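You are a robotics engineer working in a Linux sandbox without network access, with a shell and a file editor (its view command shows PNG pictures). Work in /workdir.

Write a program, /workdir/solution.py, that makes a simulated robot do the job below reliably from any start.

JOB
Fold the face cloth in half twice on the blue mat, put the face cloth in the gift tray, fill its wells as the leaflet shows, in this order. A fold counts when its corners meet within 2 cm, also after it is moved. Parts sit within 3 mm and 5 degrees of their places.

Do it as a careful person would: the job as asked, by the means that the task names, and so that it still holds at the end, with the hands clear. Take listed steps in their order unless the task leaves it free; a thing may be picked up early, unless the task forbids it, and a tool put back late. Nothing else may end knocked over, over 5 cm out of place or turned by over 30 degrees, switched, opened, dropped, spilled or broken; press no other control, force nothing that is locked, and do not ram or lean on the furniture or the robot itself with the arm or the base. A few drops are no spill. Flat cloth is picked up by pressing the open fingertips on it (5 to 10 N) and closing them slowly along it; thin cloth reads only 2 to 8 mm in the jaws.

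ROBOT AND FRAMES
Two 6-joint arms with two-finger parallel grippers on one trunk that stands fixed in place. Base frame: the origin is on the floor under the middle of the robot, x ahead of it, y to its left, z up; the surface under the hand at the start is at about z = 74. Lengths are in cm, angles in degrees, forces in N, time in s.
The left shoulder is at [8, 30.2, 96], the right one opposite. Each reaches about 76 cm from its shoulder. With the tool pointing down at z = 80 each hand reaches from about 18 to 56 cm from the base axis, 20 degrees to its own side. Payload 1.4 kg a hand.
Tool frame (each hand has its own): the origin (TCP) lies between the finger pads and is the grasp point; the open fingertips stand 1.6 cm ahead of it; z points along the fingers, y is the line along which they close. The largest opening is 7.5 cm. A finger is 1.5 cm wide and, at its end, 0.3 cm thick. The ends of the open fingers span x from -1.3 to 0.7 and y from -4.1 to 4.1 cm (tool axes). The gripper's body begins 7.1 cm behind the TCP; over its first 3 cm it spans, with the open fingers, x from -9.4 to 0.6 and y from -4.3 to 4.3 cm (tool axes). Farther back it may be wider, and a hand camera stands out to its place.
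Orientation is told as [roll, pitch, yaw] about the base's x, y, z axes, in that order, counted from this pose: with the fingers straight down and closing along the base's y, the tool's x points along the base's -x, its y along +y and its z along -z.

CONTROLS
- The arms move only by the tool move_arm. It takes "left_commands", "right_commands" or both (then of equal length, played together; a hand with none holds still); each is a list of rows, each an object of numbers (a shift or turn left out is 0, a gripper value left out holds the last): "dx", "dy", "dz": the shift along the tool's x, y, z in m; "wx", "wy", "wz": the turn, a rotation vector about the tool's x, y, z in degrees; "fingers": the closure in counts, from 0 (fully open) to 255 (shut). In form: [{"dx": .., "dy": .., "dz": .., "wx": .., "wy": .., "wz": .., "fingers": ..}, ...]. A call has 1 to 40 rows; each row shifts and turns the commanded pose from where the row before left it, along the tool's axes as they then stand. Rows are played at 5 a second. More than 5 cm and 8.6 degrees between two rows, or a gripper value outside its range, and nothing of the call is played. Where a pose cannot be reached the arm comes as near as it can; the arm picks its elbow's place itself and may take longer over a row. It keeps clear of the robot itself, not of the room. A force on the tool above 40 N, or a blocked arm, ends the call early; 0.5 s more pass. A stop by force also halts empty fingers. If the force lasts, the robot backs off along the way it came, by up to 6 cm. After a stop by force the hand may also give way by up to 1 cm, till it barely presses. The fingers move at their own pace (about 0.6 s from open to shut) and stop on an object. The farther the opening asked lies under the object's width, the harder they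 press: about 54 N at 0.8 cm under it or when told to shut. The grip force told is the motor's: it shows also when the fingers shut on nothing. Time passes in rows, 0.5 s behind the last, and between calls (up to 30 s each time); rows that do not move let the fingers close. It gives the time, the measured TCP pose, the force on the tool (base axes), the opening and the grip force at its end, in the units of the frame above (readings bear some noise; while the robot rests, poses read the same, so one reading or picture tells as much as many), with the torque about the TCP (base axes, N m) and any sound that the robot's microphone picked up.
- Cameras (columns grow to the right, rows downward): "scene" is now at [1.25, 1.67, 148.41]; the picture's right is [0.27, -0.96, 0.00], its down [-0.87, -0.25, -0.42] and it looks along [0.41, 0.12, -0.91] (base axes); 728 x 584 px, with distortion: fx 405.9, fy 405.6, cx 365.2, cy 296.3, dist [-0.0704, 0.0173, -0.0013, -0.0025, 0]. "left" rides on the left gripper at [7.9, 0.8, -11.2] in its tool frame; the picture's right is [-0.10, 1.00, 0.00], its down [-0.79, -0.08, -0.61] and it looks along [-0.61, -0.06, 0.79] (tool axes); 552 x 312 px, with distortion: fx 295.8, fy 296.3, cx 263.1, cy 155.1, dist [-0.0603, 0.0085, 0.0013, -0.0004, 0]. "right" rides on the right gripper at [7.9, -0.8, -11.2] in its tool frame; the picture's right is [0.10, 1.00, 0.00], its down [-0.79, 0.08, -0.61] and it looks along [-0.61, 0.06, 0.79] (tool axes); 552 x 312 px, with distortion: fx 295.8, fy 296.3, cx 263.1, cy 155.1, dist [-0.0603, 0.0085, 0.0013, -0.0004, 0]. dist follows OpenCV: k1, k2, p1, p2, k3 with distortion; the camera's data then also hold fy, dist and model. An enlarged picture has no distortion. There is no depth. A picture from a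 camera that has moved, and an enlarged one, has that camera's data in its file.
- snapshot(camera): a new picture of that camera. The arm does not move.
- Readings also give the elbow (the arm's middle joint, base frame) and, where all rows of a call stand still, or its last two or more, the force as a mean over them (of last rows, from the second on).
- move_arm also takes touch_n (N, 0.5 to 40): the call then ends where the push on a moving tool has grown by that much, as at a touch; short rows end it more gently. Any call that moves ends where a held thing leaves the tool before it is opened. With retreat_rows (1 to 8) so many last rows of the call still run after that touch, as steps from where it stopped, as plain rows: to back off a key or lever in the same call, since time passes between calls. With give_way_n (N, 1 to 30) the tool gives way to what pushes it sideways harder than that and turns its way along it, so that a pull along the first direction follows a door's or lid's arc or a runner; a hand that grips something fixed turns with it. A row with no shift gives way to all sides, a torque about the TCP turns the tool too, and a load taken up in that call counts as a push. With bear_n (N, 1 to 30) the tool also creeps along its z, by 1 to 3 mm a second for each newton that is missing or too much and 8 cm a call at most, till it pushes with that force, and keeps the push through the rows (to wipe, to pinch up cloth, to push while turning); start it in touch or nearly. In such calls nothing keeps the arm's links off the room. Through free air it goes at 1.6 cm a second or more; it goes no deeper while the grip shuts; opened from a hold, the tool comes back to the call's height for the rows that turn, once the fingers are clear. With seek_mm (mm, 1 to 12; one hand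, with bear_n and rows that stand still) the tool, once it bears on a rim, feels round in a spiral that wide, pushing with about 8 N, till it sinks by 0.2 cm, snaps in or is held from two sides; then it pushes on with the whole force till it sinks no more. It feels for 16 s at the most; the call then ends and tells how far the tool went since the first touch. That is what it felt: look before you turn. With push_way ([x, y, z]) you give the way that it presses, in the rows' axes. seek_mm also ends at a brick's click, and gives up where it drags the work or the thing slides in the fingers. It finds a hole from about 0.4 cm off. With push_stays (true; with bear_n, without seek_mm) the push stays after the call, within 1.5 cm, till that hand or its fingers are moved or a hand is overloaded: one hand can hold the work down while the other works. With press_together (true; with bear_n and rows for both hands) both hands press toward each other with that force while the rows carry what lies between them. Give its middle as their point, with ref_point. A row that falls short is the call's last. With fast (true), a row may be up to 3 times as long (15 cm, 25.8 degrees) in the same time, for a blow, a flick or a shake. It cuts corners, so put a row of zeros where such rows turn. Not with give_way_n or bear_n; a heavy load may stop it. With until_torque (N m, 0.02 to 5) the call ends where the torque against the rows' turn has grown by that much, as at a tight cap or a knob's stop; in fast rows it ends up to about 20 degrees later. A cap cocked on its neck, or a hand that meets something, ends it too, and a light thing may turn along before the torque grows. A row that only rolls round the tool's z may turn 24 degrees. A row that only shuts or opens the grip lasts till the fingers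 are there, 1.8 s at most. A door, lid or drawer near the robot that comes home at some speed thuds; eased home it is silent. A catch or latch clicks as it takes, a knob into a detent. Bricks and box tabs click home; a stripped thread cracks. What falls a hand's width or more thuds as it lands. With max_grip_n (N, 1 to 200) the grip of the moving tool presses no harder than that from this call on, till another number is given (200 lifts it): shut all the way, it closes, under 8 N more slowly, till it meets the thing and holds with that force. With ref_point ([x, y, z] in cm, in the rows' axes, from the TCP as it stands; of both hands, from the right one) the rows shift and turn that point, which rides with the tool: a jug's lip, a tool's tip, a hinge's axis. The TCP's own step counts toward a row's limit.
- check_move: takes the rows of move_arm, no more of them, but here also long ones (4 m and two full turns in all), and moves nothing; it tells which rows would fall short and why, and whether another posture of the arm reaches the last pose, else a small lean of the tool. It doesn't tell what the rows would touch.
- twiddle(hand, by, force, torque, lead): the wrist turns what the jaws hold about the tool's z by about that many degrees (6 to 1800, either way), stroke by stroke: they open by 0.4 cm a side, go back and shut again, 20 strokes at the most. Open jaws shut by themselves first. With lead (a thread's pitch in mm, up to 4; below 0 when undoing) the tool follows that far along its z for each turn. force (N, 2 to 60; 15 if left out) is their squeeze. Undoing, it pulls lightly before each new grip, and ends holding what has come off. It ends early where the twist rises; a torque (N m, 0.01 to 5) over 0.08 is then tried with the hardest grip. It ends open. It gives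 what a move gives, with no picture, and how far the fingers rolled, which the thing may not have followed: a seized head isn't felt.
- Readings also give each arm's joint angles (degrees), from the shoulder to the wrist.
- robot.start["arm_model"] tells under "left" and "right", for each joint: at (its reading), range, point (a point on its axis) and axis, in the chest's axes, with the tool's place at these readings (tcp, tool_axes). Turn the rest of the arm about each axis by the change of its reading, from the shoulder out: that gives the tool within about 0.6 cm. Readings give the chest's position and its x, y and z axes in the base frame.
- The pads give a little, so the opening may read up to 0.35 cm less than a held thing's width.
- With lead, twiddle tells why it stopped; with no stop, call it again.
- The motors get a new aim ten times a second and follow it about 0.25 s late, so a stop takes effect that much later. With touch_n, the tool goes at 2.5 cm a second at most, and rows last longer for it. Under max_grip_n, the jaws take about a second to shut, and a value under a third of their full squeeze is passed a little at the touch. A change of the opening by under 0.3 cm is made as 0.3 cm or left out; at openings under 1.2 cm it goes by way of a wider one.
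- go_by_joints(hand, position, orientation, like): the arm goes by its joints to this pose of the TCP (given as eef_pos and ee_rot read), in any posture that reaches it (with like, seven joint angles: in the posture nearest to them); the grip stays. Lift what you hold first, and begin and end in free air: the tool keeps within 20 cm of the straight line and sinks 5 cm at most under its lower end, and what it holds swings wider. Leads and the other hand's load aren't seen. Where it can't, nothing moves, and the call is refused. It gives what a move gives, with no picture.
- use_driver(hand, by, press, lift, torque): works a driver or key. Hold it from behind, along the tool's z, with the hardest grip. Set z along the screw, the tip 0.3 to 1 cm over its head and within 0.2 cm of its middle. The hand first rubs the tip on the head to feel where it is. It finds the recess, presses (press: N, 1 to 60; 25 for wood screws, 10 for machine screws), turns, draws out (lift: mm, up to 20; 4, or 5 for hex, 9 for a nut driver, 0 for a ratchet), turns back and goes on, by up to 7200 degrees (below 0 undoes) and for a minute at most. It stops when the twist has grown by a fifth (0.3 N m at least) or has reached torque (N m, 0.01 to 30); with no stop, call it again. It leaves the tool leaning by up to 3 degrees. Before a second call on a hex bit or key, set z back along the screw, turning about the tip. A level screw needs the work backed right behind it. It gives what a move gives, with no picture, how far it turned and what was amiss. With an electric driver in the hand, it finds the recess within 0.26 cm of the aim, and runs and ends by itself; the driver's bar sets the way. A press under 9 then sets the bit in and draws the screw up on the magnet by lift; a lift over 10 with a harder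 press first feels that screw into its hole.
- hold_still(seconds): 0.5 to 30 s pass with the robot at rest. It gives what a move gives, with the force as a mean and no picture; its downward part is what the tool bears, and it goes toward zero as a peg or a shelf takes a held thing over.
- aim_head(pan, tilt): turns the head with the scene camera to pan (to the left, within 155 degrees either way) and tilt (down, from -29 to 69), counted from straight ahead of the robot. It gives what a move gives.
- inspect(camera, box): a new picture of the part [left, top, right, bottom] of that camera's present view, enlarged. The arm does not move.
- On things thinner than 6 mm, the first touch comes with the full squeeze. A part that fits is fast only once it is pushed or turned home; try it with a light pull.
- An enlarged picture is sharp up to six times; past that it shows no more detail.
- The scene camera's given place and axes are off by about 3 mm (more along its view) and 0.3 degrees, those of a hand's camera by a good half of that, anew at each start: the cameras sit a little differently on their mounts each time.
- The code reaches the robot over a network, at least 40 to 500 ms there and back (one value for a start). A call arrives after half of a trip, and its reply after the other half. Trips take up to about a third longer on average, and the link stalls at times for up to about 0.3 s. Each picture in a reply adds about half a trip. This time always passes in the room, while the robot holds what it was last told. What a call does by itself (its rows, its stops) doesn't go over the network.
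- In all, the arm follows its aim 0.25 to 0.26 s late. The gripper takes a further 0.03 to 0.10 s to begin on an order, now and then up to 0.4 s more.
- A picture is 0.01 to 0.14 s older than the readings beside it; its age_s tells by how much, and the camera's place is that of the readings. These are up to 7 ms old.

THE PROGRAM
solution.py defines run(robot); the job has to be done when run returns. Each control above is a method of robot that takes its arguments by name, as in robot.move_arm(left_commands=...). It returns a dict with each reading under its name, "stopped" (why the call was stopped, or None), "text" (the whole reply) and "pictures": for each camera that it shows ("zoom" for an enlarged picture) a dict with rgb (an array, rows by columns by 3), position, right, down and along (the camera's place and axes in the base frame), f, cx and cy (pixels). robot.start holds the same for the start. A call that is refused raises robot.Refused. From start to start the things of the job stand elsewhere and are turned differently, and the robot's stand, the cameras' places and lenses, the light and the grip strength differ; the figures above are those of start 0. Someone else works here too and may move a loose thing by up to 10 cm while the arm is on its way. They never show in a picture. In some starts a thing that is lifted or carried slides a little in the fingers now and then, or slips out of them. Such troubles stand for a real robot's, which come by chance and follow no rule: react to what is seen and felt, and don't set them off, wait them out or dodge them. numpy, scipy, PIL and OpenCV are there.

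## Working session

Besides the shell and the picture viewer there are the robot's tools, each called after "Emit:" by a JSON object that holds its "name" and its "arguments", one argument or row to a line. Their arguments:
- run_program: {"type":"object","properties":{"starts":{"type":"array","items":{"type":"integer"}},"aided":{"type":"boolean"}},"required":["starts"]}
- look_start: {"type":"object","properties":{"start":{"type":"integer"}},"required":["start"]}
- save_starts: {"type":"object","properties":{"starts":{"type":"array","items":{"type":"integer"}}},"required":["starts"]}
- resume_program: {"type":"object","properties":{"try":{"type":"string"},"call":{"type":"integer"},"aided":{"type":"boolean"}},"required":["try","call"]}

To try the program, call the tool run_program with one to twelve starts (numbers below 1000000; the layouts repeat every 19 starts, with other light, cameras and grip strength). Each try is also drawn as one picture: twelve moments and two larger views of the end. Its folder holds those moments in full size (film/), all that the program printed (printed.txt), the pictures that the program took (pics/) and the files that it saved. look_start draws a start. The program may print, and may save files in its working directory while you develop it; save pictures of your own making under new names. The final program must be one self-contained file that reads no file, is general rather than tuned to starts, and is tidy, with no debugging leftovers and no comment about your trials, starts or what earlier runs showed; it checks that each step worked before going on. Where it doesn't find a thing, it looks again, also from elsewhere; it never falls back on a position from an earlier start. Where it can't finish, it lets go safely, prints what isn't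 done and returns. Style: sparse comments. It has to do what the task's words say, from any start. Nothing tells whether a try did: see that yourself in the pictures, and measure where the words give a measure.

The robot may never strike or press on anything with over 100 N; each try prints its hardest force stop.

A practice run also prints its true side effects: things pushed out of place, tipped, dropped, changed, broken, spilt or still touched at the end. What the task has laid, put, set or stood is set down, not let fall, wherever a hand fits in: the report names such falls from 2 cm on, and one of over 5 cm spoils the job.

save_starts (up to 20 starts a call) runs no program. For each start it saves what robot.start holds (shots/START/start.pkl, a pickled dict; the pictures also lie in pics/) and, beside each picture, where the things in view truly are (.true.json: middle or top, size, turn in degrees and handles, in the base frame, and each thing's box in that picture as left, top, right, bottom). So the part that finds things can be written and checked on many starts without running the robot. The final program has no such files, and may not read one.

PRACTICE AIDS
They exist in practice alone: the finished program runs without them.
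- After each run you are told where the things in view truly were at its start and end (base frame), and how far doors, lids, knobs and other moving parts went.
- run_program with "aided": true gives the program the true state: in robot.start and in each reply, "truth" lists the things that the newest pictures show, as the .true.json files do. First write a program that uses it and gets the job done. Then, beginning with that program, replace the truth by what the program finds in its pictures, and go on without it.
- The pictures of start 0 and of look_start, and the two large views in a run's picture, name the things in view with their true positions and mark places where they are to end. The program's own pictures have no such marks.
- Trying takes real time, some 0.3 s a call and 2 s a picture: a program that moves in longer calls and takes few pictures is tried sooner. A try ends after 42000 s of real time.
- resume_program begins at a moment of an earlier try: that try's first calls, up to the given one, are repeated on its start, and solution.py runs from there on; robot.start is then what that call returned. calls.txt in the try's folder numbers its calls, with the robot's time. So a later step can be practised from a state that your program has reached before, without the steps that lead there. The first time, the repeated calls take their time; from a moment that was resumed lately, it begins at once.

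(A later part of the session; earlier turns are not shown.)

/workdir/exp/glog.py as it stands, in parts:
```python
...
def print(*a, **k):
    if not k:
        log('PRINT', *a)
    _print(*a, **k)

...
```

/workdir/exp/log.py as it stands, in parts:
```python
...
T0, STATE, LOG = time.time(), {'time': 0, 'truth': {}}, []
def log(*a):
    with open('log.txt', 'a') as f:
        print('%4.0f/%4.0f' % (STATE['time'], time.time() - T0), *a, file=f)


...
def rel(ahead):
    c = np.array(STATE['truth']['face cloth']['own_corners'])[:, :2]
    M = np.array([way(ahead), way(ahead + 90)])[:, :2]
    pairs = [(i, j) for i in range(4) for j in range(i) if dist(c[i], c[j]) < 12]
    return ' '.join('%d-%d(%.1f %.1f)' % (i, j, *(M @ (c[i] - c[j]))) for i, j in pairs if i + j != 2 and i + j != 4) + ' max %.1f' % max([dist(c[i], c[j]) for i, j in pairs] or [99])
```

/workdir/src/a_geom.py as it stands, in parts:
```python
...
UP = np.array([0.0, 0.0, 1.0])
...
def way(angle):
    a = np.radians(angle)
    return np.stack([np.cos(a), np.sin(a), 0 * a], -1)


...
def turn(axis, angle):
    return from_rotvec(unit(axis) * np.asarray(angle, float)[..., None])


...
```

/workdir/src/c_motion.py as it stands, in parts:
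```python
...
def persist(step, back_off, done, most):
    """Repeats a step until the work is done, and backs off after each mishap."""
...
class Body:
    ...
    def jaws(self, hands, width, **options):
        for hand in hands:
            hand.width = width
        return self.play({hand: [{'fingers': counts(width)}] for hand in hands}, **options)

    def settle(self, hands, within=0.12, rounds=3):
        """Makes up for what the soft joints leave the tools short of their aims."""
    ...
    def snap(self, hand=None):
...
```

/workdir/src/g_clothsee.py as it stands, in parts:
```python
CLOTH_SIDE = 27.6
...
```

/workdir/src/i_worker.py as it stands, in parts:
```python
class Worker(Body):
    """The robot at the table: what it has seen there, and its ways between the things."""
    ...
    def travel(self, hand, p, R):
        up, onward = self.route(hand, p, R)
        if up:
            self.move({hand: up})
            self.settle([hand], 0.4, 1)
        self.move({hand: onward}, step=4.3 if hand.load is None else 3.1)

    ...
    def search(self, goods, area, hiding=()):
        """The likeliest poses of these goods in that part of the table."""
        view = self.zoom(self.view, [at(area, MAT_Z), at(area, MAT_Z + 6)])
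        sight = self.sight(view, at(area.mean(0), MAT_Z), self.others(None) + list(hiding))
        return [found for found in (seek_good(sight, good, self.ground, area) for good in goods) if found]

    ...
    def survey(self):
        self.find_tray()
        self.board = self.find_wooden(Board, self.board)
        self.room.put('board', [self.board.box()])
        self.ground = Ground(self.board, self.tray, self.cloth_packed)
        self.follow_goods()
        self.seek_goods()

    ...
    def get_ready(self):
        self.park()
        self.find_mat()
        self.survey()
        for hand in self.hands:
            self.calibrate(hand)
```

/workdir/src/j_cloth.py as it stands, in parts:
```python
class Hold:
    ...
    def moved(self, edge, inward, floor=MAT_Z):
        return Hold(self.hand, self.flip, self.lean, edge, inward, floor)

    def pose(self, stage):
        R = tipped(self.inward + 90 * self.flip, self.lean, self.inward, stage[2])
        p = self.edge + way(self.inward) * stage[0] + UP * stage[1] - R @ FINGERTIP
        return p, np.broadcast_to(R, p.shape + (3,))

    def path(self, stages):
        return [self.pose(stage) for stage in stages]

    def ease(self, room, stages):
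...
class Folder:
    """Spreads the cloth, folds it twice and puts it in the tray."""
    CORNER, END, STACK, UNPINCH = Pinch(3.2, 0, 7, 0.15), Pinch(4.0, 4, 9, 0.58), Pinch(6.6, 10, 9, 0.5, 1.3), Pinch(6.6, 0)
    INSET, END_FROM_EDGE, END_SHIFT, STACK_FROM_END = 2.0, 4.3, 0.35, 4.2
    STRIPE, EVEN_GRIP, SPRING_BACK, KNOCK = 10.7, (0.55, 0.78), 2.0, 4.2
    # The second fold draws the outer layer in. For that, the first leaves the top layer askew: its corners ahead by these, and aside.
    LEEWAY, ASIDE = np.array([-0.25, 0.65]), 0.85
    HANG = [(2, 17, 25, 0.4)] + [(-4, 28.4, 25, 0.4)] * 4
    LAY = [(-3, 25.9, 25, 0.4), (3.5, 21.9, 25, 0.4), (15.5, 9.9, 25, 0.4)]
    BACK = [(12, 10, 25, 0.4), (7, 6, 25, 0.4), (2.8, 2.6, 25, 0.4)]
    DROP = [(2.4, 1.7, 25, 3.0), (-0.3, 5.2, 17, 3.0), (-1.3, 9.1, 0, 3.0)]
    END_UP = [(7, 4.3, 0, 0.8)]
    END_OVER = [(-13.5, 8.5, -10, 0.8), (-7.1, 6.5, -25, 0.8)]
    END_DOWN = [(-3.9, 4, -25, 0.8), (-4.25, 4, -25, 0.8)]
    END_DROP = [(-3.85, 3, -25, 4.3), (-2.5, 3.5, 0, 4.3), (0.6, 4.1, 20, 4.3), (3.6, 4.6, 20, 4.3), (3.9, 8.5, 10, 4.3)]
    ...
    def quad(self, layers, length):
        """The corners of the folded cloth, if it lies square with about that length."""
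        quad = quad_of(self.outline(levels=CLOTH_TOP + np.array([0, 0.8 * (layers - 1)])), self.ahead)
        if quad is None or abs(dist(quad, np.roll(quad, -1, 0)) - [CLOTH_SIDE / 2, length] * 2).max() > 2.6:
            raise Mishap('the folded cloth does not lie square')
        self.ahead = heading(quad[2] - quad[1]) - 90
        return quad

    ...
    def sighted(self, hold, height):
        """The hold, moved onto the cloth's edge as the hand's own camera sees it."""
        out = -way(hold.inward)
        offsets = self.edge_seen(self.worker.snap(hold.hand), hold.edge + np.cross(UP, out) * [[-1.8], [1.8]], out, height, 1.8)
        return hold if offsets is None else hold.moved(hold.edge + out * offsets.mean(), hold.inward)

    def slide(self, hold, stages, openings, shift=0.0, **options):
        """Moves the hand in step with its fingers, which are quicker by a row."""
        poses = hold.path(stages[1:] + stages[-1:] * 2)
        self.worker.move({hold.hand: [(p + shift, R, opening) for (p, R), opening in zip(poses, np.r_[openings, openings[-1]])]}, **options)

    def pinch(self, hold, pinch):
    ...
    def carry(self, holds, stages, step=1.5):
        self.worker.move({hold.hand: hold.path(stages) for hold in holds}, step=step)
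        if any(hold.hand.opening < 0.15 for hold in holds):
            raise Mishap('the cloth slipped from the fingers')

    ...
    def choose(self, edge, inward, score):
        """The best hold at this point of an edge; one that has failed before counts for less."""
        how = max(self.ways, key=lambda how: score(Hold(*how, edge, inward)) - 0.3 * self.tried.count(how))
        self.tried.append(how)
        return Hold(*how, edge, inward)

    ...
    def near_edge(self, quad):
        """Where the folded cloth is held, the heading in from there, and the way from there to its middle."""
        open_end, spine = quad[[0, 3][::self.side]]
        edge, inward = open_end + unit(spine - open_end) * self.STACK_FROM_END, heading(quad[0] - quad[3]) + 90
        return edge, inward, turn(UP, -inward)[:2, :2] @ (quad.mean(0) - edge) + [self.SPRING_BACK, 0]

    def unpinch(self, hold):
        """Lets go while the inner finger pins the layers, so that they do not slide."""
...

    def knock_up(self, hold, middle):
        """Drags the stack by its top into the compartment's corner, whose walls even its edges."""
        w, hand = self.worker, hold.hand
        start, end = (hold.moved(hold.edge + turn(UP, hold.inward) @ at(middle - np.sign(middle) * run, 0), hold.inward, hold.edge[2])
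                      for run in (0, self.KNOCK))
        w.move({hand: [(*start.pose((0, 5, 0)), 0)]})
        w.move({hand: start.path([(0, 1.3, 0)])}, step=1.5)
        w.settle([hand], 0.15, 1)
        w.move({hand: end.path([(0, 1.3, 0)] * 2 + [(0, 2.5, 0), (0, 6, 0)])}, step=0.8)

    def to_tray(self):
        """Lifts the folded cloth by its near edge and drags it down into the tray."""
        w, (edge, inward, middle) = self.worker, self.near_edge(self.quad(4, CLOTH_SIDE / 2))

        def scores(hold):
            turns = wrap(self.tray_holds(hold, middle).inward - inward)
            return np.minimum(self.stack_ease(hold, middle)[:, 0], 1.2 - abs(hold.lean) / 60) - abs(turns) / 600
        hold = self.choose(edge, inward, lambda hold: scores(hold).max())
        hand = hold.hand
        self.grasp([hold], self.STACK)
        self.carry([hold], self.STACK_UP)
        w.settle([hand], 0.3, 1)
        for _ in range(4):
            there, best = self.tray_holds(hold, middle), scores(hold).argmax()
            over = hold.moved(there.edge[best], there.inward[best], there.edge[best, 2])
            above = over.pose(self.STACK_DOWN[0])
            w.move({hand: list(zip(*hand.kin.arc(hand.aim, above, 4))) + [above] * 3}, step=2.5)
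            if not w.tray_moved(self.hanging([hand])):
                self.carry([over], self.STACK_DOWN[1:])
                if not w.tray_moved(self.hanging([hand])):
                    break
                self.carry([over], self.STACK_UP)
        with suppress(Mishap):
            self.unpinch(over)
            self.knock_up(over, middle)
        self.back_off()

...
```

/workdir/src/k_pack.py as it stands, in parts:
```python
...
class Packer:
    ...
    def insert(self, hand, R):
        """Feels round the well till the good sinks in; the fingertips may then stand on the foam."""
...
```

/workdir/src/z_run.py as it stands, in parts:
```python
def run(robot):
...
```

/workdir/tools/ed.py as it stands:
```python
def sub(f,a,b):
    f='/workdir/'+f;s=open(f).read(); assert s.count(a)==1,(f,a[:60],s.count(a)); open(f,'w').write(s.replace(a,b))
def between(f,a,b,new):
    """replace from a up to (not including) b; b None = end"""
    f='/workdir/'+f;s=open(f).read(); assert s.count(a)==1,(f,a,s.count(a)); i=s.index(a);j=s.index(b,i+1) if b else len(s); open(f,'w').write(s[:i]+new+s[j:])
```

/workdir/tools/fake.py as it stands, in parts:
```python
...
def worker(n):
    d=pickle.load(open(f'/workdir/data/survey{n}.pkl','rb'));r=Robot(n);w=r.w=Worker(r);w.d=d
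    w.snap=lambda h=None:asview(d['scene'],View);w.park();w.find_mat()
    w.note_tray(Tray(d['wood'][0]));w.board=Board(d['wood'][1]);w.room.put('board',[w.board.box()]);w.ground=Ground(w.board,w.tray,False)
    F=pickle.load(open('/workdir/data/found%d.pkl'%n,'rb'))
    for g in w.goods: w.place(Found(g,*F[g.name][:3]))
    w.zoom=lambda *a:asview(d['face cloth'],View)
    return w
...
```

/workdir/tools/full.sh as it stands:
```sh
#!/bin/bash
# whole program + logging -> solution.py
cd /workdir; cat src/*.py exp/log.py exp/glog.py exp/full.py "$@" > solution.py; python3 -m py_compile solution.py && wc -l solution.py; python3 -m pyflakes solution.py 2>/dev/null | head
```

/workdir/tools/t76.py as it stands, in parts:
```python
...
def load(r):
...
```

```bash
cd /workdir; ls exp; head -c 400 exp/e1[0-3].py
```

```text
_r.py
common.py
e1.py
e10.py
e11.py
e12.py
e13.py
e14.py
e2.py
e3.py
e4.py
e5.py
e6.py
e7.py
e8.py
e9.py
full.py
glog.py
log.py
r1.py
r2.py
r3.py
survey.py
==> exp/e10.py <==
def run(robot):
    layout(robot);w=Worker(robot);w.park();dice=np.random.default_rng(int(robot.start['left_joint angles'][0]*10)%100+1);D=[]
    for h,p,R in ((w.right,np.array([44,-12,84.]),grip_axes(60,10)),(w.left,np.array([46,-6,84.]),grip_axes(-45,25))):
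        w.travel(h,p,R)
        def rec(tag):
            r=STATE['reply'];D.append((h.name,tag,h.order,h.reading,r[h.name+'_joint angles']
==> exp/e11.py <==

def corners(f, tag):
    f.worker.snap()
    log('##', tag, cloth(), rel(f.ahead))


def by_outer(run, height, tip, opening):
    half = way(tip) * opening / 2
    return run + half[0], height + half[1], tip, opening


KNOCK = [(4.0, 6, -9, 0), (4.0, 0.4, -9, 0)]
_se = Folder.second_ease
Folder.second_ease = lambda self, hold, goal: np.minimum(_se(self, hold, goal), hold.moved(goal, hold.inward).
==> exp/e12.py <==

def corners(f, tag):
    f.worker.snap()
    log('##', tag, cloth(), rel(f.ahead))


def transfer(self, soft, far):
    w = self.worker
    self.STACK_FROM_END = far
    pinch = Pinch(6.0, 10, 5, 2.0, 10) if soft else Folder.STACK
    edge, inward, middle = self.near_edge(self.quad(4, CLOTH_SIDE / 2))
    up, down = self.STACK_UP, self.STACK_DOWN
    hold = max((Hold(*how, edge, inward) for how i
==> exp/e13.py <==

Folder.SKEW = 0.95


def corners_now(f):
    return np.array(STATE['truth']['face cloth']['own_corners'], float)


def frame_off(w):
    return at(w.tray.pose[:2] - np.array(STATE['truth']['gift tray']['centre'][:2]), 0)


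def nudge(f, point, shift, height, floor=MAT_Z, tag=''):
    w = f.worker
    run = np.linalg.norm(shift[:2])
    holds = [Hold(hand, 1, lean, point, yaw, floor) for hand in w.
```

```bash
cd /workdir && cat > tools/t77.py <<'EOF'
"""state in the fingers before the release against the transfer's shift"""
import sys,glob,subprocess,re
sys.path.insert(0,'/workdir/tools')
from t76 import *
rows=[]
for r in sorted(sum((glob.glob('data/r%s_*'%n) for n in sys.argv[1:]),[])):
    o,m,t=load(r);L=subprocess.run(['python3','tools/t71.py',r],capture_output=True,text=True).stdout.split('\n')
    k=[n for n,l in enumerate(L) if re.search(r'^ [78]r .* o[4567]\.\d\d',l)][-1]
    p=[n for n,l in enumerate(L) if l.startswith('10r')][0]
    g=lambda l:np.array(re.findall(r'\((\S+) (\S+) (\S+)\)',l),float)
    a,b,c=g(L[k-1]),g(L[k]),g(L[p+3])
    lean=re.search(r'lean (\S+)',[l for l in L if 'sighted' in l][-1])[1]
    rows.append(((t-m)[1:,0].mean(),r[-7:],L[k][4],lean,'o'+re.search(r' o(\S+)',L[k-1])[1],'pinch b%.1f'%g(L[p])[0,1],'hand z%.1f'%a[0,2],'c1-hand',(a[1]-a[0]).round(1),'z',a[1:,2],'held a',c[2:,0],'spring %.1f'%(b[1,0]-a[1,0]),'d',(t-m)[1:].mean(0).round(1)))
for r in sorted(rows): print(*r[1:])
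EOF
python3 tools/t77.py 031 032 033
```

```text
032_155 r 0 o1.19 pinch b-2.1 hand z3.5 c1-hand [-0.4  1.6 -1.3] z [2.2 3.  3.8 7. ] held a [-0.8 -1.6 -1.6] spring -1.6 d [-2.4  0.1]
031_146 r 0 o1.12 pinch b-3.4 hand z3.4 c1-hand [-1.2  2.8 -1.4] z [2.  2.3 4.6 6. ] held a [-0.1 -0.8 -0.2] spring -1.0 d [-2.4 -0.1]
033_176 l 0 o1.20 pinch b-3.2 hand z3.5 c1-hand [-0.5  1.8 -2.3] z [1.2 2.5 4.  6.8] held a [-0.1 -0.5 -1.6] spring -2.4 d [-2.2 -0.6]
033_187 l 0 o1.05 pinch b-2.1 hand z3.7 c1-hand [ 3.2  1.4 -2.1] z [1.6 4.3 4.9 7.3] held a [-1.1 -1.7 -0.7] spring -0.3 d [-1.  -0.1]
032_165 r 0 o1.21 pinch b-2.0 hand z3.4 c1-hand [-0.9  1.5 -1.8] z [1.6 3.1 3.3 6.2] held a [-1.  -1.4 -0.9] spring -2.5 d [-1.  -0.7]
032_160 r 0 o1.12 pinch b-2.1 hand z3.6 c1-hand [-1.7  1.2 -0.5] z [3.1 3.2 3.9 5.8] held a [-0.1 -0.8  0.1] spring -2.1 d [-1.  -0.4]
031_143 l 0 o1.07 pinch b-1.6 hand z3.6 c1-hand [-0.6  1.1 -1.9] z [1.7 3.7 5.3 5.6] held a [-0.5 -0.8 -0.4] spring -4.0 d [-1.  -0.8]
032_152 r 0 o1.12 pinch b-2.7 hand z3.5 c1-hand [-1.3  2.1 -0.7] z [2.8 3.2 3.4 5.5] held a [-0.3 -0.4  0. ] spring -1.8 d [-1.   0.2]
032_164 l 0 o1.12 pinch b-1.3 hand z3.8 c1-hand [-0.1  0.8 -0.8] z [3.  2.9 3.9 5.1] held a [-0.1 -1.  -1.1] spring -4.7 d [-0.9  0. ]
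033_184 r 0 o1.15 pinch b-3.1 hand z3.6 c1-hand [-1.3  1.9 -0.8] z [2.8 2.9 3.4 5.6] held a [ 0.2 -0.4 -0. ] spring -2.6 d [-0.8 -0.5]
031_133 r 0 o1.11 pinch b-2.2 hand z3.7 c1-hand [-0.4  1.9 -0.6] z [3.1 3.5 6.1 6.9] held a [-0.2 -1.3 -1.5] spring -4.3 d [-0.8 -0.1]
032_170 r 0 o1.12 pinch b-2.4 hand z3.5 c1-hand [-0.6  1.6 -0.8] z [2.7 3.1 3.6 5.4] held a [-0.4 -1.2 -1. ] spring -2.9 d [-0.8  1.3]
032_162 l 0 o1.19 pinch b-3.1 hand z3.4 c1-hand [-2.   1.1 -2.2] z [1.2 3.2 3.2 5.2] held a [ 0.3  0.3 -0. ] spring -1.9 d [-0.7 -0.6]
032_167 l 0 o1.20 pinch b-3.3 hand z3.7 c1-hand [-0.8  2.  -2.8] z [0.9 3.3 3.8 5.3] held a [ 0.1 -0.4 -0.7] spring -3.7 d [-0.7 -0.8]
031_147 r 0 o1.19 pinch b-2.1 hand z3.5 c1-hand [-0.3  1.6 -0.9] z [2.6 3.5 6.2 6.1] held a [-1.  -1.1 -0.5] spring -4.7 d [-0.7 -0.4]
033_186 l 0 o1.21 pinch b-3.7 hand z3.7 c1-hand [-1.2  2.4 -2.3] z [1.4 3.2 3.8 4.9] held a [ 0.4 -0.  -0.2] spring -2.6 d [-0.6 -0.6]
032_154 l 0 o1.11 pinch b-1.8 hand z3.6 c1-hand [ 1.5 -1.7 -0.9] z [2.7 2.5 3.7 5.2] held a [-0.3 -0.8 -0.9] spring 2.9 d [-0.6  0.5]
032_156 r 0 o1.13 pinch b-2.5 hand z3.5 c1-hand [-0.9  1.4 -0.7] z [2.8 3.5 4.3 7. ] held a [-0.3 -1.   0.1] spring -2.3 d [-0.5  0.6]
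032_153 r 0 o1.20 pinch b-2.4 hand z3.6 c1-hand [-1.4  1.6 -0.5] z [3.1 3.6 4.4 5.7] held a [ 0.4 -0.6 -0.4] spring -3.2 d [-0.5 -0.4]
033_179 r 0 o1.19 pinch b-2.1 hand z3.6 c1-hand [-1.   1.6 -1.6] z [2.  3.3 3.9 5.8] held a [-0.8 -1.5 -1.4] spring -3.4 d [-0.5 -0.6]
032_157 l 0 o1.08 pinch b-2.2 hand z3.5 c1-hand [-1.2 -1.6 -0.5] z [3.  3.2 3.3 5.6] held a [-0.1 -0.2  0.1] spring -1.6 d [-0.4  0.3]
033_189 r 0 o1.12 pinch b-2.8 hand z3.4 c1-hand [-1.8  1.1  0.2] z [3.6 3.5 5.  6. ] held a [ 0.1 -0.9 -0.6] spring -3.7 d [-0.4 -0.3]
033_171 l 15 o1.33 pinch b-3.8 hand z3.9 c1-hand [-2.1  4.  -2.2] z [1.7 2.6 4.2 7.9] held a [-0.4 -0.4 -0.6] spring -2.5 d [-0.4 -0.1]
031_135 l 0 o1.12 pinch b-3.4 hand z3.6 c1-hand [ 1.9 -1.6 -2.2] z [1.4 2.9 4.7 6.2] held a [-0.5 -1.  -0.8] spring 2.7 d [-0.3 -0.1]
033_173 l 0 o1.25 pinch b-2.6 hand z3.4 c1-hand [-0.8  2.  -0.8] z [2.6 3.5 4.1 7. ] held a [ 0.4  0.1 -1. ] spring -4.0 d [-0.3  0. ]
031_140 r 0 o1.19 pinch b-1.5 hand z3.5 c1-hand [ 0.1  1.3 -1. ] z [2.5 3.2 4.5 4.4] held a [-0.3 -1.2 -0.8] spring -4.3 d [-0.3 -0.1]
033_175 r 0 o1.15 pinch b-2.2 hand z3.4 c1-hand [-1.1  1.5 -0.6] z [2.8 3.1 3.8 7.1] held a [-0.  -0.7 -0.1] spring -3.3 d [-0.2 -0.4]
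033_183 l 0 o1.21 pinch b-2.6 hand z3.6 c1-hand [-1.4  1.4 -2.2] z [1.4 3.1 4.2 6.2] held a [ 0.6  0.1 -0.6] spring -3.7 d [-0.2 -0.5]
033_181 l 0 o1.19 pinch b-2.3 hand z3.7 c1-hand [-2.1  0.8 -1.3] z [2.4 3.3 4.2 6. ] held a [ 0.7  0.3 -0.2] spring -3.3 d [-0.  -0.1]
033_177 r 0 o1.15 pinch b-2.1 hand z3.4 c1-hand [-0.9  1.9 -1.8] z [1.6 2.4 3.5 5.1] held a [-0.4 -1.4 -1.1] spring -3.4 d [ 0.1 -0. ]
```

```bash
cd /workdir && cat > /tmp/e.py <<'EOF'
import sys; sys.path.insert(0,'/workdir/tools')
from ed import *
between('src/j_cloth.py',"    def knock_up(","    def to_tray(","")
sub('src/j_cloth.py',"""        with suppress(Mishap):
            self.unpinch(over)
            self.knock_up(over, middle)
""","""        with suppress(Mishap):
            self.unpinch(over)
""")
sub('src/j_cloth.py',"STRIPE, EVEN_GRIP, SPRING_BACK, KNOCK = 10.7, (0.55, 0.78), 2.0, 4.2","STRIPE, EVEN_GRIP, SPRING_BACK = 10.7, (0.55, 0.78), 2.0")
sub('src/j_cloth.py',"np.array([-0.25, 0.65]), 0.85","np.array([-0.4, 0.45]), 0.9")
EOF
python3 /tmp/e.py
cat > exp/e15.py <<'EOF'


VARIANTS = [(0, 1.2), (0, 2.4), (-20, 1.2), (-20, 2.2)]


def offsets(f, ahead, tag):
    f.worker.snap()
    c = np.array(STATE['truth']['face cloth']['own_corners'], float)
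    loc = c @ turn(UP, ahead) * [1, -f.side, 1]
    order = (1, 2, 3, 0) if f.side > 0 else (0, 3, 2, 1)
    log('##', tag, *('(%.1f %.1f %.1f)' % (*(loc[i, :2] - loc[order[0], :2]), c[i, 2] - 74) for i in order), rel(ahead).split(') ')[-1], 't%.1f' % STATE['truth']['face cloth']['top_z'])
    return c[order[1:], :].mean(0)


def release(self, hold, tip, h):
    def stage(opening, lift=0):
        half = way(tip) * opening / 2
        return 6.6 - half[0], h + lift - half[1], tip, opening
    w, openings = self.worker, np.linspace(1.2, 5.4, 6)
    self.carry([hold], [self.STACK_DROP[0], stage(1.2, 0.7)])
    w.settle([hold.hand], 0.2, 1)
    self.carry([hold], [stage(1.2)])
    self.slide(hold, [stage(a) for a in openings], openings)
    self.carry([hold], [stage(5.4, 6)])


def _run(robot):
    w = Worker(robot)
    f = Folder(w)
    w.get_ready()
    persist(f.step, f.back_off, lambda: f.done == 2, 8)
    w.survey()
    edge, inward, middle = f.near_edge(f.quad(4, CLOTH_SIDE / 2))
    stages = f.STACK.stages + f.STACK_UP[-1:] + f.STACK_DOWN[:2] + [(4, 2.5, -20, 5.4), (4, 8, -20, 5.4)]
    hold = f.choose(edge, inward, lambda hold: min(hold.ease(f.room, stages)[0], 1.2) - abs(hold.lean) / 60)
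    log('## hold', hold.hand.name, hold.lean, hold.ease(f.room, stages))
    first, base = int(robot.start['left_joint angles'][1] * 100) % 4, hold
    c0 = offsets(f, inward, 'start')
    for k in range(4):
        tip, h = VARIANTS[(first + k) % 4]
        w.jaws([hold.hand], f.STACK.opening)
        w.travel(hold.hand, *hold.pose(f.STACK.stage(f.STACK.opening, 4)))
        hold = f.sighted(hold, f.STACK.height)
        if not f.pinch(hold, f.STACK):
            log('## missed')
            break
        f.carry([hold], f.STACK_UP)
        w.settle([hold.hand], 0.3, 1)
        down = base.moved(base.edge - way(inward) * 2.0, inward)
        f.carry([down], f.STACK_DOWN)
        release(f, down, tip, h)
        c = offsets(f, inward, 'V%d,%.1f' % (tip, h))
        hold = base.moved(base.edge + (c - c0), inward)
        log('   landed', (c - c0) @ turn(UP, inward))
EOF
tools/full.sh exp/e15.py; python3 tools/dry.py "$(cat tools/dry1.txt)" 0 2>&1 | tail -2; cat tools/dry.py
```

```text
2512 solution.py
   0/  15 == to_tray [[46.9,34.5,74.4],[40.1,27.3,74.3],[44.8,13.0,74.3],[54.4,34.1,74.4]] o0.34 t79.8 1 1-0(-6.0 -7.9) 3-0(7.5 0.4) max 9.9

"""dry run of solution.py's experiment functions on the fake robot: dry.py 'code using w, f'"""
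import sys,os; sys.path.insert(0,'/workdir/tools')
exec(open('/workdir/tools/fake.py').read())
w=worker(int(sys.argv[2]) if len(sys.argv)>2 else 0)
os.makedirs('/tmp/dry',exist_ok=True); os.chdir('/tmp/dry'); open('log.txt','w')
_mv=Robot.move_arm
def mv(s,**k):
    o=_mv(s,**k); o.update(left_force=[0,0,0],right_force=[0,0,0],text='',time=0); return o
Robot.move_arm=mv
load('z_run'); src=open('/workdir/solution.py').read()
exec(src[src.index('import pickle, time, traceback'):])
remember(dict(truth=w.d['truth'])); f=Folder(w)
exec(sys.argv[1]); _print(open('log.txt').read()[-1500:])
```

```bash
cd /workdir && sed -n '1,/^Folder.quad=lambda s,n,l:np.array(\[a,a/p' tools/dry1.txt > tools/dry2.txt && cat >> tools/dry2.txt <<'EOF'
_W,_F=Worker,Folder
Worker.get_ready=Worker.survey=lambda s:None
f.done=2
persist=lambda *a:None
g=globals();code=src[src.index('def _run(robot):\n    w = Worker'):].replace('Worker(robot)','robot.w').replace('Folder(w)','robot.f')
exec(code);w.robot.w=w;w.robot.f=f;w.robot.start['left_joint angles']=[1,2.01]
_run(w.robot)
EOF
python3 tools/dry.py "$(cat tools/dry2.txt)" 0 2>&1 | tail -12 | cut -c1-200; grep "##" /tmp/dry/log.txt | cut -c1-150
```

```text
   0/  19    10r max_grip_n bear_n  l[35.6 11.1 77.1] e[0 0 0] Fz0 o0.40 
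   0/  19    1r  l[35.6 11.1 78.6] e[0 0 0] Fz0 o0.40 
   0/  19 < pinch True
   0/  19    12r  l[41.2 10.5 90.7] e[0 0 0] Fz0 o0.40 
   0/  19    11r  l[36.4 11.  80. ] e[0 0 0] Fz0 o0.40 
   0/  19    7r  l[35.  11.1 78.6] e[0 0 0] Fz0 o0.40 
   0/  19    1r  l[35.  11.1 77.9] e[0 0 0] Fz0 o0.40 
   0/  19    7r  l[33.1 11.3 78.6] e[0 0 0] Fz0 o5.40 
   0/  19    4r  l[33.1 11.3 84.6] e[0 0 0] Fz0 o5.40 
   0/  19 ## V-20,2.2 (0.0 0.0 0.3) (6.2 13.7 0.3) (13.5 -8.3 0.4) (6.0 -7.9 0.4) max 9.9 t79.8
   0/  19    landed [0. 0. 0.]

   0/  17 ## hold left 0 [1.8]
   0/  17 ## start (0.0 0.0 0.3) (6.2 13.7 0.3) (13.5 -8.3 0.4) (6.0 -7.9 0.4) max 9.9 t79.8
   0/  17 ## V0,1.2 (0.0 0.0 0.3) (6.2 13.7 0.3) (13.5 -8.3 0.4) (6.0 -7.9 0.4) max 9.9 t79.8
   0/  18 ## V0,2.4 (0.0 0.0 0.3) (6.2 13.7 0.3) (13.5 -8.3 0.4) (6.0 -7.9 0.4) max 9.9 t79.8
   0/  19 ## V-20,1.2 (0.0 0.0 0.3) (6.2 13.7 0.3) (13.5 -8.3 0.4) (6.0 -7.9 0.4) max 9.9 t79.8
   0/  19 ## V-20,2.2 (0.0 0.0 0.3) (6.2 13.7 0.3) (13.5 -8.3 0.4) (6.0 -7.9 0.4) max 9.9 t79.8
```

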